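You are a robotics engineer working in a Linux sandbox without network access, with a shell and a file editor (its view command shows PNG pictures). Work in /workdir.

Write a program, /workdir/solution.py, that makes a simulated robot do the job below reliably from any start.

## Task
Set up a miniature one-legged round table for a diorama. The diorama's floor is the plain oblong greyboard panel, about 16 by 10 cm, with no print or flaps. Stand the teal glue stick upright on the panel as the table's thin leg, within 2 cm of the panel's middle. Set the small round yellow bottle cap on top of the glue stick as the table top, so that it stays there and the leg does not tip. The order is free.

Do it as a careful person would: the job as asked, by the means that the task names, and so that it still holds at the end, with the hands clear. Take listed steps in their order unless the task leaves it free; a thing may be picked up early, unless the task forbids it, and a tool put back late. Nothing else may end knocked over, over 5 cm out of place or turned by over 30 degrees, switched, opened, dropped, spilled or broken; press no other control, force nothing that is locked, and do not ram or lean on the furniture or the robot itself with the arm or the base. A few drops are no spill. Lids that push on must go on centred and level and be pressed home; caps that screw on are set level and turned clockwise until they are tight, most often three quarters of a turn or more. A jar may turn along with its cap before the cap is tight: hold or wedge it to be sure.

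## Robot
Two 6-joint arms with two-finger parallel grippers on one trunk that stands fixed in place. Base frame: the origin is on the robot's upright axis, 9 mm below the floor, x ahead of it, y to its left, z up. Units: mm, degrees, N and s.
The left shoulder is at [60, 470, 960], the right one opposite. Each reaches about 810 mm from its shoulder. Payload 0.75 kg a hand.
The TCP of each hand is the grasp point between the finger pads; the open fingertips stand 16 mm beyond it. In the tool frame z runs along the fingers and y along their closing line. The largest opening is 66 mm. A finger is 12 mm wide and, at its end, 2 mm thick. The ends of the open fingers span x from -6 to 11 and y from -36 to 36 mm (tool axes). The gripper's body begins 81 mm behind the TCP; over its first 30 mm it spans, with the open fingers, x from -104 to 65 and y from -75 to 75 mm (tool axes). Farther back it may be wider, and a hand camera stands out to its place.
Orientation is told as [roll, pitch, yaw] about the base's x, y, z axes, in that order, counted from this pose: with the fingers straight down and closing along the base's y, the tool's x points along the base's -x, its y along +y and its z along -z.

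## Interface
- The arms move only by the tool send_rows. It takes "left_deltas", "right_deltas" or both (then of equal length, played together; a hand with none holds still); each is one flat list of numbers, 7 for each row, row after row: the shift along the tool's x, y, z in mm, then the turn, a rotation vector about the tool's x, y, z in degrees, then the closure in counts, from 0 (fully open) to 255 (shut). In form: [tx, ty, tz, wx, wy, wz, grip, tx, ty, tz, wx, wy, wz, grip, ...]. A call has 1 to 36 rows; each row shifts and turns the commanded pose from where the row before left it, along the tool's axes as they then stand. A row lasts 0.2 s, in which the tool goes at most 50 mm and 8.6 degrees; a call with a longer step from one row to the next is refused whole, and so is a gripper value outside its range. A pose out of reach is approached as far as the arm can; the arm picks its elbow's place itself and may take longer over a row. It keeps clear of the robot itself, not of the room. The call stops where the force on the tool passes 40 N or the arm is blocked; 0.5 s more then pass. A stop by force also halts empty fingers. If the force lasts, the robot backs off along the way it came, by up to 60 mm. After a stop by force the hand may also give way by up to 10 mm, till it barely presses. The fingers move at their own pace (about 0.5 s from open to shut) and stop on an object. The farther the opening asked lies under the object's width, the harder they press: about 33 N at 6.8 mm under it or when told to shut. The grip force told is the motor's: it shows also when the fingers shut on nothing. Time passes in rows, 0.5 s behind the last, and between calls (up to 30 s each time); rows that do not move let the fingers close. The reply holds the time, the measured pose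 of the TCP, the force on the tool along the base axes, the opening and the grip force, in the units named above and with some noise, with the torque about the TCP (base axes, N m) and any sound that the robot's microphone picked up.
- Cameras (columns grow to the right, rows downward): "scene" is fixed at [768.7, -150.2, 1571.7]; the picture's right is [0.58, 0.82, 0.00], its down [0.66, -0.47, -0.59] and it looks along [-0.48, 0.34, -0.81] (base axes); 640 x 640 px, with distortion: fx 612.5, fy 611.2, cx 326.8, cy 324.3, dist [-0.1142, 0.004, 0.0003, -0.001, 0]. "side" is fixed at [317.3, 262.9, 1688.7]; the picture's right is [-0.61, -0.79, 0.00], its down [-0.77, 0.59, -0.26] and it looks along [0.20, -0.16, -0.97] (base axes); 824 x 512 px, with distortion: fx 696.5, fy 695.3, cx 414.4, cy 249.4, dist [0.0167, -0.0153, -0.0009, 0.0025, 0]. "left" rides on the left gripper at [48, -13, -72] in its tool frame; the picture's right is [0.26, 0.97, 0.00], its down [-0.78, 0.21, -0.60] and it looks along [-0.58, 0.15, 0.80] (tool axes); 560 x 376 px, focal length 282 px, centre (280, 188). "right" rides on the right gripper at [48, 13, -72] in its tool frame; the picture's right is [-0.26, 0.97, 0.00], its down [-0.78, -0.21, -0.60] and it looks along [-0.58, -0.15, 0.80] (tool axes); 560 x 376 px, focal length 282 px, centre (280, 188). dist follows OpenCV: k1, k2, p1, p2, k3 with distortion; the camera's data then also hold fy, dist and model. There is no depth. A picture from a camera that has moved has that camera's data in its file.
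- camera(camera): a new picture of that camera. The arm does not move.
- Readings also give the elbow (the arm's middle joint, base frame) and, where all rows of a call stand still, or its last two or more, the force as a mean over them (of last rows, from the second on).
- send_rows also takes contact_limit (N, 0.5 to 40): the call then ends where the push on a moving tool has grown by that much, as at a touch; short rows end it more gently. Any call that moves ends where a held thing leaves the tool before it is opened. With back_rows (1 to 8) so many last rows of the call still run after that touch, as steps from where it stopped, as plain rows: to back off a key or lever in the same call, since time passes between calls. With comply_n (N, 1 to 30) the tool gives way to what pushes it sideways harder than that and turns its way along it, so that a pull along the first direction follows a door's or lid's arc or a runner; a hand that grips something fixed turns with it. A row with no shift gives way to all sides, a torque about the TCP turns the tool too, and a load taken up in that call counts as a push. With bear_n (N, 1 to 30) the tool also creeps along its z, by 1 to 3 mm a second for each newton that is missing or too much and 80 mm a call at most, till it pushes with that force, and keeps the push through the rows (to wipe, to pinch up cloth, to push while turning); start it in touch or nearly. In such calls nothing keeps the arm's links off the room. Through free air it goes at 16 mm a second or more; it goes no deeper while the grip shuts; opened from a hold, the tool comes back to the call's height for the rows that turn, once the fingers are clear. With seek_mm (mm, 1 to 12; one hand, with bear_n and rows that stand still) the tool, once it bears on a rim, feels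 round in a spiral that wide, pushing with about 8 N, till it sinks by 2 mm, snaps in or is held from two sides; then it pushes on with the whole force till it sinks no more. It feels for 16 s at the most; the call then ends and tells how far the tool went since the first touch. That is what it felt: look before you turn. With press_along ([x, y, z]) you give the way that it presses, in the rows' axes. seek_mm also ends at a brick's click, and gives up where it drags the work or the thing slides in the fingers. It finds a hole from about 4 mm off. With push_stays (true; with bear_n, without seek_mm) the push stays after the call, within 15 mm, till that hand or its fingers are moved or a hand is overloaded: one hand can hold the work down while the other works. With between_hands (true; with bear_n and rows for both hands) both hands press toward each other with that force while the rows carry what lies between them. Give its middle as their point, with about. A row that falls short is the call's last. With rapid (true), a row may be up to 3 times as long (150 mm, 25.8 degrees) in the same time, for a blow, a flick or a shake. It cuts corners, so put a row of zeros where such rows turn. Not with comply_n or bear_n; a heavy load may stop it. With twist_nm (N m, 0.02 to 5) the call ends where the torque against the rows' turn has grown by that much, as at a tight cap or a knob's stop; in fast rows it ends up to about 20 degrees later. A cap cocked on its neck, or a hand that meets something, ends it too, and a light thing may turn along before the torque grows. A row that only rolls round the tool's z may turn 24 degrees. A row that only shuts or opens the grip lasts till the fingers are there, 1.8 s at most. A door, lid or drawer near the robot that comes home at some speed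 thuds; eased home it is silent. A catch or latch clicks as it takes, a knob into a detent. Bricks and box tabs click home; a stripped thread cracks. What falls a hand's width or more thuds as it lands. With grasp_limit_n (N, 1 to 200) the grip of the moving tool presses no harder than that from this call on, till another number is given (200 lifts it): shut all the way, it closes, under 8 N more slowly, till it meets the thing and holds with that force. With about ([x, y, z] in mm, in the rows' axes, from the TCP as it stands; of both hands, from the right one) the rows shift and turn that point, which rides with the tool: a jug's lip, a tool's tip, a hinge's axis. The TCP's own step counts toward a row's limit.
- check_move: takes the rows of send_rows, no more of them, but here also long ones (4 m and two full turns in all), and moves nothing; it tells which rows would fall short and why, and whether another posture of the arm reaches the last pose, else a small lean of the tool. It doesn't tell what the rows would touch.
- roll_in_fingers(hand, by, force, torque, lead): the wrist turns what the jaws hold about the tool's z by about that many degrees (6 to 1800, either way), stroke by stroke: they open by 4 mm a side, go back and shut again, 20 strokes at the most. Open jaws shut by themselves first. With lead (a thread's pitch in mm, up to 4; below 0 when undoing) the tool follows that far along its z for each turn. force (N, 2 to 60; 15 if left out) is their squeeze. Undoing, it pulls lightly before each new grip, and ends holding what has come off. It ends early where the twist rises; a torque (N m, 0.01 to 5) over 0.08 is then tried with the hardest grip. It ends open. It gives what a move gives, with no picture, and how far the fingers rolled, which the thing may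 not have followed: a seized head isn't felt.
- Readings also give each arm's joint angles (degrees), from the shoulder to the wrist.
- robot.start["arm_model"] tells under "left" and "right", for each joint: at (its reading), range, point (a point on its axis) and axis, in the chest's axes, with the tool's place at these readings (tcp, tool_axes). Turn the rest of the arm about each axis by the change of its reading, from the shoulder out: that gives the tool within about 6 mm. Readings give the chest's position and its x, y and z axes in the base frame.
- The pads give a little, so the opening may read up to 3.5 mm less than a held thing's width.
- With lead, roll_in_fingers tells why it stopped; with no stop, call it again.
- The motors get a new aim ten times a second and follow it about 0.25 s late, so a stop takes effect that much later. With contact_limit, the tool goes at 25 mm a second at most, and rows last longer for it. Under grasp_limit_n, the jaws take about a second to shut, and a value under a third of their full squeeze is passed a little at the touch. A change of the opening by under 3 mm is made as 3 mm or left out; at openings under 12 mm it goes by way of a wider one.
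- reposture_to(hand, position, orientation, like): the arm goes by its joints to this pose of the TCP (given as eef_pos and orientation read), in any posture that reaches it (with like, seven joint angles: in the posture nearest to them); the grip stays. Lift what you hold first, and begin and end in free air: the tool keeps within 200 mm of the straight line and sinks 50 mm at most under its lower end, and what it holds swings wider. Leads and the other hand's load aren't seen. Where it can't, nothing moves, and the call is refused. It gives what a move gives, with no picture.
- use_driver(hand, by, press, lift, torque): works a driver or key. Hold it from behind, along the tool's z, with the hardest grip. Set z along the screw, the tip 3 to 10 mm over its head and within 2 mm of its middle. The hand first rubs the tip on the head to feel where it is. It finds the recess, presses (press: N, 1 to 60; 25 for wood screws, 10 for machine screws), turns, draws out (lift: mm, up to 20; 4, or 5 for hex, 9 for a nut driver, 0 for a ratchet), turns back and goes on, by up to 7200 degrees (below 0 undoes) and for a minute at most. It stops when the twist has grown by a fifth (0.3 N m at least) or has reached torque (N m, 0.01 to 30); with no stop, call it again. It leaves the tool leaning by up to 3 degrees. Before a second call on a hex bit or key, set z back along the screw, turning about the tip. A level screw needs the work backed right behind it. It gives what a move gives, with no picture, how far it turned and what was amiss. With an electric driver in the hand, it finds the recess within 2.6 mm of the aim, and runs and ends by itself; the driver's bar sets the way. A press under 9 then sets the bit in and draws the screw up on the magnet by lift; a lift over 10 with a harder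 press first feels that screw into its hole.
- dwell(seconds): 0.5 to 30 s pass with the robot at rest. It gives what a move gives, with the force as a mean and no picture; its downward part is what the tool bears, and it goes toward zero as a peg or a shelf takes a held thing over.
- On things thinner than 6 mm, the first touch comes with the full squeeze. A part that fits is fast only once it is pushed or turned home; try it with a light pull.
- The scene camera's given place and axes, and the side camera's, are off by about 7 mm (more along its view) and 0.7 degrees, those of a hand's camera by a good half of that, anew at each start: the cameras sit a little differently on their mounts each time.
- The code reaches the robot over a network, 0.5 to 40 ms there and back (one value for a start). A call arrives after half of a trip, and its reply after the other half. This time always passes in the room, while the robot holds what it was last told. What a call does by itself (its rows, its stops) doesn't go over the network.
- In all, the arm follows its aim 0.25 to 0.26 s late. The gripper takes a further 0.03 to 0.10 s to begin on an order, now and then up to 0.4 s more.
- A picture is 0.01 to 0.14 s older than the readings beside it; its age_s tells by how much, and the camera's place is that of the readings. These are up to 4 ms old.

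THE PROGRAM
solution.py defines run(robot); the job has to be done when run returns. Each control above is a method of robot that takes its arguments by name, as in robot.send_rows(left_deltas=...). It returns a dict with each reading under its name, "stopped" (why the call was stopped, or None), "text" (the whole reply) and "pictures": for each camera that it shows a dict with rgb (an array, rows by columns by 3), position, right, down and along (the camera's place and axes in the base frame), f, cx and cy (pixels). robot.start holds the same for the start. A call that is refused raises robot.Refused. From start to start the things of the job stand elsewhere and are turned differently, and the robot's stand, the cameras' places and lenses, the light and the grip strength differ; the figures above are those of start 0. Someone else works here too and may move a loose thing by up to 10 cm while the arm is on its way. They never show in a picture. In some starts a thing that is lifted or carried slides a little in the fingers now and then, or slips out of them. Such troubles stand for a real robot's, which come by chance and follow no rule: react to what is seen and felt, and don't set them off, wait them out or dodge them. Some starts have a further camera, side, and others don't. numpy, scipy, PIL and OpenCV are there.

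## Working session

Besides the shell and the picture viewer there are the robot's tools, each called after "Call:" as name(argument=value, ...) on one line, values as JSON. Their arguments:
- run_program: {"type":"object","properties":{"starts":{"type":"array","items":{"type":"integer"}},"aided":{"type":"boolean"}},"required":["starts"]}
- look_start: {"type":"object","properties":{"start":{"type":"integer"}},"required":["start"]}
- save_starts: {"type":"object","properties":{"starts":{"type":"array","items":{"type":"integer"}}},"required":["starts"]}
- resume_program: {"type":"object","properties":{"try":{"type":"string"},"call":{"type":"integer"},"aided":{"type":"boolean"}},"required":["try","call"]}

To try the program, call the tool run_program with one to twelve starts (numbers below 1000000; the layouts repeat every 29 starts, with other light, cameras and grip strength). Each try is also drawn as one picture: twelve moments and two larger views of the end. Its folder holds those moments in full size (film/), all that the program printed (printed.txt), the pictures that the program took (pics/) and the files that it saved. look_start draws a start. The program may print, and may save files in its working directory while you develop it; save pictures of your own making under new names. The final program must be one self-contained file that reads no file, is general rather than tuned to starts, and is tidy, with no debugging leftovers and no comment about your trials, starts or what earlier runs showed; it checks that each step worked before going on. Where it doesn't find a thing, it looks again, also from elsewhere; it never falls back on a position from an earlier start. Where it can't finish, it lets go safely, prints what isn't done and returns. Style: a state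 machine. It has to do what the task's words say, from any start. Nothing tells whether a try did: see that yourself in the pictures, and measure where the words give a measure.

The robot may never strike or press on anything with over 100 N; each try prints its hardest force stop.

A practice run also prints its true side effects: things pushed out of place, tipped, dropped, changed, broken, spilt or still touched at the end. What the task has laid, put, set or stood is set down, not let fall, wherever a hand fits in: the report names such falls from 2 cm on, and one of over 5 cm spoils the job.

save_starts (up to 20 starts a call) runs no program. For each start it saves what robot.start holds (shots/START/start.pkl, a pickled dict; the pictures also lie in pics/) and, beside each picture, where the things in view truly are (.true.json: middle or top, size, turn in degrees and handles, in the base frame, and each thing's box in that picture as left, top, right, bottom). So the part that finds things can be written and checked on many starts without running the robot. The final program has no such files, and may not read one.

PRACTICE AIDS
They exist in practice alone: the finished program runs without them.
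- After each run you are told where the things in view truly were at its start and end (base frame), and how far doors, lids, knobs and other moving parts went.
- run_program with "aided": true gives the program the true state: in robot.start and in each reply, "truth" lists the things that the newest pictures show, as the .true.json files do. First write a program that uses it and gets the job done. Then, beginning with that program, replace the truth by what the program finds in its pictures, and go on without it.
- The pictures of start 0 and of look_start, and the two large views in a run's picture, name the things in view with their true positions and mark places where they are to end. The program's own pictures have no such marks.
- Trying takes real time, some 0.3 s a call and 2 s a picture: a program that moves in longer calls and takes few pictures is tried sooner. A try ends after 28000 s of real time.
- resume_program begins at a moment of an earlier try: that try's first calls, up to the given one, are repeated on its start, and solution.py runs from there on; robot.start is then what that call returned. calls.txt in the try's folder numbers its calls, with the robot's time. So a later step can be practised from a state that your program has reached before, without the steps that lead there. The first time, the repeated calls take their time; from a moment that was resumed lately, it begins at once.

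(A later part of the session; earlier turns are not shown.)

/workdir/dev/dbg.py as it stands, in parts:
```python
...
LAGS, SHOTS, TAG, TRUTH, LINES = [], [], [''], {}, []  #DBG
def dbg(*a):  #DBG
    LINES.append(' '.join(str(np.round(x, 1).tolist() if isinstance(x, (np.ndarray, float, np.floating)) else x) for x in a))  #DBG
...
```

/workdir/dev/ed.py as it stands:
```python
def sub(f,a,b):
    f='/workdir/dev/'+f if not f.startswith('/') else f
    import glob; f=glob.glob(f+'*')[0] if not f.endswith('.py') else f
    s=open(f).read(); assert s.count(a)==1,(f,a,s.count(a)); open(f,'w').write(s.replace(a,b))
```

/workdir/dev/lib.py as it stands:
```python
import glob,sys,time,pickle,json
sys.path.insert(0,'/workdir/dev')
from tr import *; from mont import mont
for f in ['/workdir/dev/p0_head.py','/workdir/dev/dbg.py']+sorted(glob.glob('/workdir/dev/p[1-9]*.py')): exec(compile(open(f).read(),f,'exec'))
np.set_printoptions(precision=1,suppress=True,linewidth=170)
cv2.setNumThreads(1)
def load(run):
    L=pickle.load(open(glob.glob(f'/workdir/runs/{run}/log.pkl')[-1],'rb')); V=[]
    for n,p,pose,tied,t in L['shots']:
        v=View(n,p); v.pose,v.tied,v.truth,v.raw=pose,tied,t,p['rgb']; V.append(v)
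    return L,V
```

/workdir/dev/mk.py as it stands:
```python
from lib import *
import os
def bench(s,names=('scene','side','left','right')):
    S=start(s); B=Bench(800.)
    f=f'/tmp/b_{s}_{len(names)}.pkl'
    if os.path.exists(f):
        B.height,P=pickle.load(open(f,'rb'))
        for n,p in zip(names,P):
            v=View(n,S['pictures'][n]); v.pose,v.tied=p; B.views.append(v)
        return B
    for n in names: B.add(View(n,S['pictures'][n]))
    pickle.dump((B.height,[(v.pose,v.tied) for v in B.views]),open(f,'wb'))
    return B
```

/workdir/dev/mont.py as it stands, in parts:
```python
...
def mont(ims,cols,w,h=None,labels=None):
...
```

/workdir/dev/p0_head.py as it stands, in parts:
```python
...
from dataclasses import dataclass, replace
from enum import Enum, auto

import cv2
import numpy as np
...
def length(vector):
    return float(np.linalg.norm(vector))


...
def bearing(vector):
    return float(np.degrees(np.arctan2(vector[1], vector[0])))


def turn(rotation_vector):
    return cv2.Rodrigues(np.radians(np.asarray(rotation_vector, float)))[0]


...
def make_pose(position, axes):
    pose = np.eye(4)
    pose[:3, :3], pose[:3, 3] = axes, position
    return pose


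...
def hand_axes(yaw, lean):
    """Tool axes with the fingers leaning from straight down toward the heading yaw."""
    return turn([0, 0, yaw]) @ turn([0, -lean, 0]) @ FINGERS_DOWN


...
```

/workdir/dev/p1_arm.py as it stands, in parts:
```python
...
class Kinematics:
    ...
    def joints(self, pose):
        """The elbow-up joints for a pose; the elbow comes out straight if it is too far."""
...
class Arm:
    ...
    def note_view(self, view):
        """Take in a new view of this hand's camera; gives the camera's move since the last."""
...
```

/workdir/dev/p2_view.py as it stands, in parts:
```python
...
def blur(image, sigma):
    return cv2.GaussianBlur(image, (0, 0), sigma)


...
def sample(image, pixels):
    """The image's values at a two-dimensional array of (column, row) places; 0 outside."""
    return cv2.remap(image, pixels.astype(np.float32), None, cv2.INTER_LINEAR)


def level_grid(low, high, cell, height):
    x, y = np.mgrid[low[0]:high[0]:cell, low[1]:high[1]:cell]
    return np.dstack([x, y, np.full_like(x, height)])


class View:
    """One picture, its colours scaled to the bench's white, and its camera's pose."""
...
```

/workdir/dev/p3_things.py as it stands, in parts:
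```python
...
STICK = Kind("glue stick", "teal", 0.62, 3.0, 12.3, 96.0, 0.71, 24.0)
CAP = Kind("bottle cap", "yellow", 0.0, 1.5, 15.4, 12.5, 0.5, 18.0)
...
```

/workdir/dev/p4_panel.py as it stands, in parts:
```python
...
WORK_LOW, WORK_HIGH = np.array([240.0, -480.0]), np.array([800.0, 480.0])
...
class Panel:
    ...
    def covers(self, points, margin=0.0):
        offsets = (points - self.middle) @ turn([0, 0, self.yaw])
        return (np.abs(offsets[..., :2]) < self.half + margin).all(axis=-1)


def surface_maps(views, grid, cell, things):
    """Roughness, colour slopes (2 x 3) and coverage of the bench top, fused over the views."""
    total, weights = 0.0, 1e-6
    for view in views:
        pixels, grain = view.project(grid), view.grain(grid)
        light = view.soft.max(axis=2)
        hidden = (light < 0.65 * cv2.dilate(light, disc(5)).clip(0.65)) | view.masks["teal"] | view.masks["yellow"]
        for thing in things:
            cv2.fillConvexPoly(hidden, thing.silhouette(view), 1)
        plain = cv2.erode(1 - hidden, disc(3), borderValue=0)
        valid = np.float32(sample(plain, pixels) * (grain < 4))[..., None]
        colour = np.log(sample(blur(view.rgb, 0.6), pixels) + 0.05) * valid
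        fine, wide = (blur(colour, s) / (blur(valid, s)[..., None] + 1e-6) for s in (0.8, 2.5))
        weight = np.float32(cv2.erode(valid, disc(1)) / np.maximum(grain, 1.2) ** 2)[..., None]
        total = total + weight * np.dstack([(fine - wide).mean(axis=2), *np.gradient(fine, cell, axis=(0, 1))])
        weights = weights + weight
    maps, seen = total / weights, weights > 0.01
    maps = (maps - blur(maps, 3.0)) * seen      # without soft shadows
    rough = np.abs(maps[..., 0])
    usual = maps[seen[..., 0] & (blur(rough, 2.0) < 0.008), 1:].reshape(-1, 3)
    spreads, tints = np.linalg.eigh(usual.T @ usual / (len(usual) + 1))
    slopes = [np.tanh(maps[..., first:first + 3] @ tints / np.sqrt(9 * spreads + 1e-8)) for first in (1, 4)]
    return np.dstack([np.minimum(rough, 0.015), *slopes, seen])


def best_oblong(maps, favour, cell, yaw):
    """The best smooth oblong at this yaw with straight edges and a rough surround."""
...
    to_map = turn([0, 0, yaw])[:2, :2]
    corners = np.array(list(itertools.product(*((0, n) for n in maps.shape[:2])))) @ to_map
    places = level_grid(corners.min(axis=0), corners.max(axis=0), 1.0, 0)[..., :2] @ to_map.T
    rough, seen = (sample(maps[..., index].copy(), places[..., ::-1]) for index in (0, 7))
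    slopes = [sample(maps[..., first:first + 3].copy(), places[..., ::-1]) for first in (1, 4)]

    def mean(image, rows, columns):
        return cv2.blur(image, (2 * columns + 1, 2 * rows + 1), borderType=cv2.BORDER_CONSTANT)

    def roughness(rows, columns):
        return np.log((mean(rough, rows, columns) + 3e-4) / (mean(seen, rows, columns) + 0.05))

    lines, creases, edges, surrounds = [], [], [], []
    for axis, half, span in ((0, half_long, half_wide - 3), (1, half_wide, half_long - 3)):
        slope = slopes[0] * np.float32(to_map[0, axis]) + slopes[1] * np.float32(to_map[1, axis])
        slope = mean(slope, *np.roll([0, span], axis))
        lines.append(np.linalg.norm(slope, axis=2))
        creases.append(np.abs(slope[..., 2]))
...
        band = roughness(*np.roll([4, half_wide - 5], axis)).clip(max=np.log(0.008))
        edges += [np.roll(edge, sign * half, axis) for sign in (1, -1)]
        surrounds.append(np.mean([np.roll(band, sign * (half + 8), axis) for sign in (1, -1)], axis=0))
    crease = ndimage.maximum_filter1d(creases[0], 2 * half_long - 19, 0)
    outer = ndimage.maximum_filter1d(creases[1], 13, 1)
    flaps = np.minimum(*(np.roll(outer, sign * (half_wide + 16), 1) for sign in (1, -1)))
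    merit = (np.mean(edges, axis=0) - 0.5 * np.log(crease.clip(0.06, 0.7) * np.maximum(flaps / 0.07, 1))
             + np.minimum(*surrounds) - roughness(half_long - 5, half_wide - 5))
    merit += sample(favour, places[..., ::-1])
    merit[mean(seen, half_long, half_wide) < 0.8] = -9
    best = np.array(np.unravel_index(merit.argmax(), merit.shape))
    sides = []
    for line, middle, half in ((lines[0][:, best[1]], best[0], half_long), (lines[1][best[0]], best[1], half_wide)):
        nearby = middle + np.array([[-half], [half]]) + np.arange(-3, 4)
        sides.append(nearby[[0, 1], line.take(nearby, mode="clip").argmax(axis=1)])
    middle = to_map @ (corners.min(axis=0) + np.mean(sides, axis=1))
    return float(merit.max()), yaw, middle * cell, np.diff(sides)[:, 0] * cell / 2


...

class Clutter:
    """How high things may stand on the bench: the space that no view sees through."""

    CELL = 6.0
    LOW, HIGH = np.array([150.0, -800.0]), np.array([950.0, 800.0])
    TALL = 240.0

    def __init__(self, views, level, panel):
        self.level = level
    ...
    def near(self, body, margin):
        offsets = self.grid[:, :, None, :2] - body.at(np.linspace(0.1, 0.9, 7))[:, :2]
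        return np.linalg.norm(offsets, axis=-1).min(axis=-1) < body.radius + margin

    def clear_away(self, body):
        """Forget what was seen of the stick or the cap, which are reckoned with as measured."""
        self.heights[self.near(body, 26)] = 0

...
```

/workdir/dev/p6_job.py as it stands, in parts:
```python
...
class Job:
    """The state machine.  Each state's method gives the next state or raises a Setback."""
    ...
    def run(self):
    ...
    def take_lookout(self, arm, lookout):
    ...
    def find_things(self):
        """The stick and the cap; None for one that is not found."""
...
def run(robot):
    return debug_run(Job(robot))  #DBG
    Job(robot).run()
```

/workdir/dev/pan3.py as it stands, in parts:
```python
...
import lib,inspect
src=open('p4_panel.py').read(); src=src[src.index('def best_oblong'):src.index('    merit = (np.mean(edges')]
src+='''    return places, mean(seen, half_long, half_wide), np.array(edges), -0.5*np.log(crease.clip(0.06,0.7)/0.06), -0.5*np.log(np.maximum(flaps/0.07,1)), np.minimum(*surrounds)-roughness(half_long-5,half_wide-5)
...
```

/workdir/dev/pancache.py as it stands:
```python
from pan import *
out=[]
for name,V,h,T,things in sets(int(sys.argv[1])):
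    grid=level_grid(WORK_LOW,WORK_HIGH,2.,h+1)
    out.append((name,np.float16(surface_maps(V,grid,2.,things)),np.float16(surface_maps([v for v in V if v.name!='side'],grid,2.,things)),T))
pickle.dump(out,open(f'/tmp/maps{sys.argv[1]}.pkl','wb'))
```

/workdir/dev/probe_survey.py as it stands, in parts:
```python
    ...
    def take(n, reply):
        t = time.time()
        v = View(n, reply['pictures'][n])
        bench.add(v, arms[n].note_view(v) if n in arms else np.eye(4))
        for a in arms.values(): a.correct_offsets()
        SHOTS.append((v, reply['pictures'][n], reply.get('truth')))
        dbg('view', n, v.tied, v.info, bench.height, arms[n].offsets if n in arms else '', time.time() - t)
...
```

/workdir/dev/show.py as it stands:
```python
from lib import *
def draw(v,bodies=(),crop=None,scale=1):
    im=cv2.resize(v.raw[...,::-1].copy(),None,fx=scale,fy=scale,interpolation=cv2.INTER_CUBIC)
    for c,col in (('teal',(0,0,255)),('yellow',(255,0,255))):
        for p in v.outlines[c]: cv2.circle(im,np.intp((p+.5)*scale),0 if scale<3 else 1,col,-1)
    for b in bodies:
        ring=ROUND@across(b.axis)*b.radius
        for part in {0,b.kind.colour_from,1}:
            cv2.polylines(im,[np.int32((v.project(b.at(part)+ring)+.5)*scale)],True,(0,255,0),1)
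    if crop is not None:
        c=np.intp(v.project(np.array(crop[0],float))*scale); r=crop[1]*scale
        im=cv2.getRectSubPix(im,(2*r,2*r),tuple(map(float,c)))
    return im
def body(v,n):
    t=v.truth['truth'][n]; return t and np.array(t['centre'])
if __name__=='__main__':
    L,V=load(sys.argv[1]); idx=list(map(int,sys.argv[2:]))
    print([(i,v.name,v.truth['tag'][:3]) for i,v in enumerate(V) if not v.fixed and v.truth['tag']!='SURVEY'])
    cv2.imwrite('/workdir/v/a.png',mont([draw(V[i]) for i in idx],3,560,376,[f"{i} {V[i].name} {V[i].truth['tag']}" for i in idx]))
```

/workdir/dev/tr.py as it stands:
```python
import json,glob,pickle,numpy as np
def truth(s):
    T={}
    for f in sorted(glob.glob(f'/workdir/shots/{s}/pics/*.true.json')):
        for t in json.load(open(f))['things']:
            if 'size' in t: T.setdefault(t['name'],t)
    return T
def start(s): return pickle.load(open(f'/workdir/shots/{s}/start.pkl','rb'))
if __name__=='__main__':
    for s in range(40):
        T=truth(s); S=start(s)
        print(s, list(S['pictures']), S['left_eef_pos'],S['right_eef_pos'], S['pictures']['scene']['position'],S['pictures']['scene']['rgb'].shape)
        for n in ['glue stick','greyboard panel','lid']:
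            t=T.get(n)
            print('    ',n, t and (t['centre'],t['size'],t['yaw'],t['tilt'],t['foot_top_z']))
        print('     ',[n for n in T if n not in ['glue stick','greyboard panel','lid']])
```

```bash
cd /workdir/dev && export OMP_NUM_THREADS=1 && python - <<'E'
s=open('p4_panel.py').read()
a=s.index('def best_oblong'); b=s.index('class Clutter')
s=s[:a]+'''def best_oblong(maps, favour, cell, yaw):
    """The best oblong at this yaw: straight edges, smoother than the bench, no creases or flaps."""
    halves = half_long, half_wide = round(80 / cell), round(46 / cell)
    to_map = turn([0, 0, yaw])[:2, :2]
    corners = np.array(list(itertools.product(*((0, n) for n in maps.shape[:2])))) @ to_map
    pixels = level_grid(corners.min(axis=0), corners.max(axis=0), 1.0, 0)[..., :2] @ to_map[::-1].T
    rough, seen = (sample(maps[..., index].copy(), pixels) for index in (0, 7))
    slopes = [sample(maps[..., first:first + 3].copy(), pixels) for first in (1, 4)]

    def mean(image, rows, columns):
        return cv2.blur(image, (2 * columns + 1, 2 * rows + 1), borderType=cv2.BORDER_CONSTANT)

    def roughness(rows, columns):
        return np.log((mean(rough, rows, columns) + 3e-4) / (mean(seen, rows, columns) + 0.05))

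    lines, folds, edges, surrounds = [], [], [], []
    for axis, half in enumerate(halves):
        slope = slopes[0] * np.float32(to_map[0, axis]) + slopes[1] * np.float32(to_map[1, axis])
        slope = mean(slope, *np.roll([0, halves[1 - axis] - 3], axis))
        lines.append(np.linalg.norm(slope, axis=2))
        folds.append(np.abs(slope[..., 2]).clip(0.15, 0.7) / 0.15)
        edge = np.log(ndimage.maximum_filter1d(lines[axis], 7, axis).clip(0.2, 1.0))
        band = roughness(*np.roll([4, half_wide - 5], axis)).clip(max=np.log(0.008))
        edges += [np.roll(edge, sign * half, axis) for sign in (1, -1)]
        surrounds.append(sum(np.roll(band, sign * (half + 8), axis) for sign in (1, -1)) / 2)
    crease = ndimage.maximum_filter1d(folds[0], 2 * half_long - 19, 0)
    outer = ndimage.maximum_filter1d(folds[1], 13, 1)
    flaps = np.minimum(*(np.roll(outer, sign * (half_wide + 16), 1) for sign in (1, -1)))
    merit = (np.mean(edges, axis=0) - 0.5 * np.log(crease * flaps) + sample(favour, pixels)
             + np.minimum(*surrounds) - roughness(half_long - 5, half_wide - 5))
    merit[mean(seen, half_long, half_wide) < 0.7] = -9
    best = np.array(np.unravel_index(merit.argmax(), merit.shape))
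    sides = []
    for line, middle, half in zip((lines[0][:, best[1]], lines[1][best[0]]), best, halves):
        nearby = middle + np.array([[-half], [half]]) + np.arange(-5, 6)
        sides.append(nearby[[0, 1], line.take(nearby, mode="clip").argmax(axis=1)])
    middle = to_map @ (corners.min(axis=0) + np.mean(sides, axis=1))
    return float(merit.max()), yaw, middle * cell, np.diff(sides)[:, 0] * cell / 2


def find_panel(views, level, things, last, least_merit):
    """The plain oblong panel, or None; a place near the arms and near its last one is favoured."""
    cell = 2.0
    grid = level_grid(WORK_LOW, WORK_HIGH, cell, level + Panel.THICKNESS / 2)
    maps = np.float32(surface_maps(views, grid, cell, things))
    favour = np.float32((640 - grid[..., 0]).clip(max=0) / 250)
    if last:
        distance = np.linalg.norm((grid - last.middle)[..., :2], axis=2)
        favour += np.interp(distance, [6, 10, 110, 200], [0.3, 0, 0, -0.3])

    def best_of(yaws):
        return max((best_oblong(maps, favour, cell, yaw) for yaw in yaws), key=itemgetter(0))
    yaw = best_of(range(0, 180, 3))[1]
    merit, yaw, middle, half = best_of(yaw + np.arange(-2, 3))
    dbg('  panel', WORK_LOW + middle, yaw, half * 2, 'true', TRUTH.get('greyboard panel', {}).get('centre'), 'merit %.2f' % merit)  #DBG
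    panel = Panel(np.r_[WORK_LOW + middle, level + Panel.THICKNESS], yaw, half)
    if merit < least_merit:
        return None
    return last if last and length((panel.middle - last.middle)[:2]) < 7 else panel


'''+s[b:]
open('p4_panel.py','w').write(s)
from ed import sub
sub('p0',"from enum import Enum, auto\n","from enum import Enum, auto\nfrom operator import itemgetter\n")
sub('p4','''    """Roughness, colour slopes (2 x 3) and coverage of the bench top, fused over the views."""''','''    """Roughness, colour slopes and coverage of the bench top, fused over the views.

    The slopes along x and along y are each given for two tints and the brightness,
    in units of how much the bench's own speckle varies in them.
    """''')
E
cat > pan5.py <<'E'
from lib import *
import lib
E=[]
for name,m,m2,T in pickle.load(open(f'/tmp/maps{sys.argv[1]}.pkl','rb')):
    lib.surface_maps=lambda *a:m2
    p=find_panel([],800,[],None,-9); E.append('%s %s %d %s %s'%(name,(p.middle-T['centre'])[:2].round().astype(int),(p.yaw-T['yaw']+90)%180-90,(p.half*2).astype(int),lib.LINES[-1].split()[-1]))
print(' | '.join(E))
E
(python pan5.py 0 & python pan5.py 1; wait)
```

```text
58S [-2  1] 0 [160  90] 1.07 | 60S [2 1] 3 [164  92] 0.94 | 62S [1 0] 0 [164  90] 1.03 | 64S [-1  0] 2 [164  92] 0.75 | 67S [1 2] 0 [162  92] 0.76 | 69S [-6 -1] 1 [160  92] 0.76 | 71S [1 1] 1 [164  88] 0.99 | 71A [0 0] 1 [162  90] 0.01 | 71S [1 2] -1 [164  90] 0.55 | 73S [ 1 -3] -2 [166  94] 0.96 | 73A [-1 -2] -2 [160  94] -0.05 | 73S [-1 -2] -2 [160  94] 0.44 | 74S [-1 -2] 0 [160  92] 0.83 | 74S [-2 -1] 0 [160  88] 0.71 | 74A [0 1] -1 [156  84] 0.11 | 77S [-1 -1] -1 [162  92] 0.74 | 77A [-1 -2] -2 [160  92] 0.42 | 77S [-1 -2] 1 [162  90] 0.54 | 79S [3 1] 1 [164  94] 0.81 | 79A [2 1] 0 [164  94] 0.27 | 79S [3 1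] 1 [164  94] 0.36 | 107S [-1  2] -2 [162  92] 0.74 | 107A [-1  3] 2 [164  94] 0.66 | 107S [0 0] 2 [158  94] 0.78 | 107A [-1  2] -2 [162  92] 0.21 | 83S [ 1 -1] 1 [160  92] 0.50 | 83S [ 0 -1] 0 [158  92] 0.54 | 86S [-1 -3] -2 [162  92] 0.84 | 86S [-1 -2] -2 [160  92] 0.85
59S [-7 -3] 1 [162  92] 0.67 | 61S [ 3 -4] -1 [160  84] 0.72 | 63S [-2 -2] -1 [156  86] 0.82 | 65S [-15   1] 1 [176  94] 0.68 | 68S [ 3 -4] 1 [162  90] 0.81 | 68S [ 3 -2] 1 [162  94] 0.80 | 68A [ 3 -4] 3 [164  94] -0.17 | 70S [5 0] 2 [164  94] 0.77 | 70A [5 0] 1 [162  94] 0.00 | 70S [5 0] 2 [164  94] 0.13 | 72S [ 1 -4] 3 [162  92] 0.62 | 72A [ 1 -5] 0 [164  92] 0.16 | 72S [ 1 -5] 3 [164  92] 0.03 | 69S [-7  0] 0 [162  92] 0.78 | 69S [-7 -1] 2 [160  94] 0.67 | 69A [-7 -1] -3 [162  96] 0.09 | 76S [2 1] 0 [160  94] 0.94 | 76A [2 1] 1 [160  92] 0.19 | 76S [1 1] 3 [162  94] 0.33 | 78S [-1  5] -2 [162  94] 0.88 | 78S [-1  5] -2 [162  94] 0.77 | 78A [-2  4] 0 [162  94] 0.71 | 80S [1 2] 2 [160  92] 0.70 | 80A [1 7] 3 [162  84] 0.29 | 80S [2 3] -1 [162  94] 0.18 | 81S [-2  2] -3 [162  94] 0.71 | 81A [-1  2] -2 [160  92] 0.29 | 81S [-2  2] -3 [162  94] 0.25 | 81A [-2  2] -1 [158  90] -0.02 | 84S [-5  1] -2 [156  86] 0.52 | 84S [-2  2] -2 [158  86] 0.64 | 95S [-2  2] 2 [154  92] 0.71 | 95A [-3  4] 2 [154  88] 0.69 | 95S [-3  4] -2 [154  86] 0.60 | 95A [-2  2] 1 [160  90] 0.17
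```

```bash
cd /workdir/dev && export OMP_NUM_THREADS=1 && python - <<'E'
from ed import sub
sub('p4','''        edge = np.log(ndimage.maximum_filter1d(lines[axis], 7, axis).clip(0.2, 1.0))
''','''        edge = np.log(ndimage.maximum_filter1d(lines[axis], 7, axis).clip(0.2))
        edge = np.minimum(edge, edge / 3)
''')
sub('p4','''        nearby = middle + np.array([[-half], [half]]) + np.arange(-5, 6)
        sides.append(nearby[[0, 1], line.take(nearby, mode="clip").argmax(axis=1)])
''','''        pairs = middle + np.array([-half, half]) + list(itertools.product(range(-5, 6), repeat=2))
        likeness = line.take(pairs, mode="clip").sum(axis=1) - 0.01 * (pairs @ [-1, 1] - 2 * half) ** 2
        sides.append(pairs[likeness.argmax()])
''')
sub('p6','''        for lookout in self.LOOKOUTS:
            for arm in self.arms.values():
                self.take_lookout(arm, lookout)
''','''        for round_, lookout in enumerate(self.LOOKOUTS):
            for arm in self.arms.values():
                self.take_lookout(arm, lookout)
''')
sub('p6','''            panel = stick and cap and find_panel(self.views, self.bench.height, [stick, cap], self.panel)
            if stick and cap and lookout is self.LOOKOUTS[-1]:
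                panel = panel or self.panel     # nothing shows that it has moved
''','''            panel = stick and cap and find_panel(
                self.views, self.bench.height, [stick, cap], self.panel, 0.2 - 0.2 * round_)
''')
sub('p6',"[stick], self.panel) or self.panel","[stick], self.panel, -0.05) or self.panel")
E
(python pan5.py 0 & python pan5.py 1; wait) | tr '|' '\n' | awk '{printf "%s|",$0}' | sed 's/  */ /g' | cut -c1-1900
```

```text
58S [-2 1] 0 [160 90] 1.20 | 60S [2 2] 0 [164 90] 1.09 | 62S [1 0] 0 [164 90] 1.08 | 64S [-1 0] -1 [164 92] 0.89 | 67S [1 2] 0 [162 92] 0.81 | 69S [-7 0] 0 [162 92] 0.91 | 71S [-1 1] 1 [160 88] 1.02 | 71A [-1 2] 0 [160 90] 0.04 | 71S [-1 1] -1 [160 90] 0.60 | 73S [ 1 -2] -1 [166 94] 1.05 | 73A [ 2 -2] -1 [164 94] 0.02 | 73S [-2 -2] 0 [160 92] 0.55 | 74S [-1 -2] 0 [160 92] 0.84 | 74S [-2 -1] 0 [160 88] 0.71 | 74A [-4 0] -1 [162 90] 0.11 | 77S [-1 -1] -1 [162 92] 0.90 | 77A [-1 -2] 0 [162 92] 0.58 | 77S [-1 -2] 1 [162 90] 0.70 | 79S [3 1] 1 [164 94] 0.85 | 79A [2 1] 0 [164 94] 0.29 | 79S [3 1] 1 [164 94] 0.41 | 107S [0 2] 0 [162 92] 0.93 | 107A [-1 3] 2 [164 94] 0.75 | 107S [0 0] 1 [156 94] 0.94 | 107A [-1 2] -2 [162 92] 0.33 | 83S [ 1 -1] 1 [160 92] 0.59 | 83S [ 1 -1] 0 [160 92] 0.62 | 86S [-1 -3] -2 [162 92] 1.00 | 86S [-1 -2] -2 [160 92] 1.01|59S [-7 -3] 1 [160 92] 0.81 | 61S [-1 -3] 0 [160 92] 0.78 | 63S [-1 0] -1 [160 86] 0.94 | 65S [-7 1] 1 [160 94] 0.72 | 68S [ 3 -4] 1 [162 90] 0.89 | 68S [ 3 -2] 1 [162 94] 0.90 | 68A [ 3 -4] 2 [164 94] -0.09 | 70S [6 1] 0 [162 94] 0.82 | 70A [5 0] 1 [162 94] 0.04 | 70S [6 1] 1 [164 94] 0.18 | 72S [ 1 -6] 2 [162 92] 0.71 | 72A [ 2 -4] 0 [162 92] 0.26 | 72S [ 1 -4] 0 [162 94] 0.15 | 69S [-7 0] 0 [162 92] 0.93 | 69S [-7 -1] 1 [160 92] 0.81 | 69A [-7 -1] 1 [162 92] 0.21 | 76S [2 1] 0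 [160 94] 1.10 | 76A [1 0] 0 [160 92] 0.31 | 76S [2 0] 2 [160 94] 0.46 | 78S [-1 4] -1 [164 92] 0.93 | 78S [-1 4] -1 [164 92] 0.87 | 78A [-2 4] 0 [162 94] 0.79 | 80S [2 3] 1 [162 92] 0.89 | 80A [2 3] 1 [162 92] 0.47 | 80S [2 3] -1 [162 94] 0.36 | 81S [-1 2] -1 [162 92] 0.78 | 81A [-1 2] -2 [160 92] 0.39 | 81S [-1 2] -2 [160 92] 0.34 | 81A [-2 2] -1 [158 90] 0.11 | 84S [-5 1] -2 [156 86] 0.58 | 84S [-2 2] -2 [158 86] 0.70 | 95S [-3 2] 1 [154 90] 0.79 | 95A [-3 2] 1 [154 90] 0.74 | 95S [-3 2] 1 [154 90] 0.68 | 95A [-2 2] 1 [160 90] 0.23|
```

```bash
cd /workdir/dev && export OMP_NUM_THREADS=1 && cat > job0.py <<'E'
# job0(run) -> Job in the state after the first survey of that run (cached)
from show import *
import lib,os
def job0(run,side=True):
    L=pickle.load(open(glob.glob(f'/workdir/runs/{run}/log.pkl')[-1],'rb')); V=[]; s=int(run.split('start')[1])%29; S=start(s)
    for n,p,pose,tied,t in L['shots'][:8]:
        v=View(n,p); v.pose,v.tied,v.truth,v.raw=pose,tied,t,p['rgb']; V.append(v)
    J=Job(type('R',(),{'start':S})); J.first=V[:4 if side else 3]; J.views=V=V[4:8 if side else 7]; h=J.bench.height=L['height']
    st,cap=J.find_things(); P=truth(s)['greyboard panel']
    J.panel=Panel(np.r_[P['centre'][:2],h+2],P['yaw'],np.array([80,45])); J.things={STICK:st,CAP:cap}
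    for n,a in J.arms.items():
        a.note_view(View(n,S['pictures'][n])); sg=1 if n=='left' else -1; p=np.array([290,sg*320,1110.])
        a.joints=a.kinematics.joints(make_pose(p,hand_axes(bearing(J.panel.middle-p),17)))
    C=J.clutter=Clutter(V,h,J.panel); C.clear_away(st); C.clear_away(cap)
    return J
def cmap(J):
    C=J.clutter; im=np.dstack([C.heights]*3).astype(np.uint8); im[C.heights>0]+=15; im[(C.vacant>0)&(C.heights==0)]=(0,70,0); im[J.panel.covers(C.grid)]=(120,60,0)
    for b,c in zip(J.things.values(),((255,255,0),(0,255,255))): im[C.near(b,0)]=c
    return cv2.resize(im,None,fx=2,fy=2,interpolation=0)
if __name__=='__main__':
    cv2.imwrite('../v/a.png',mont([cmap(job0(r)) for r in sys.argv[1:]],3,534,268,sys.argv[1:]))
E
python job0.py 021_start95 021_start107 020_start78 021_start86 021_start83 021_start81 021_start84 019_start68 020_start74; python show.py 021_start83 8 5 7 >/dev/null; cp ../v/a.png ../v/b.png;python job0.py 021_start95 021_start107 020_start78 021_start86 021_start83 021_start81 021_start84 019_start68 020_start74; python -c "
import cv2,numpy as np
a,b=cv2.imread('../v/a.png'),cv2.imread('../v/b.png'); cv2.imwrite('../v/a.png',np.vstack([a,cv2.resize(b,(a.shape[1],358))]))"
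```

```text
(no output)
```

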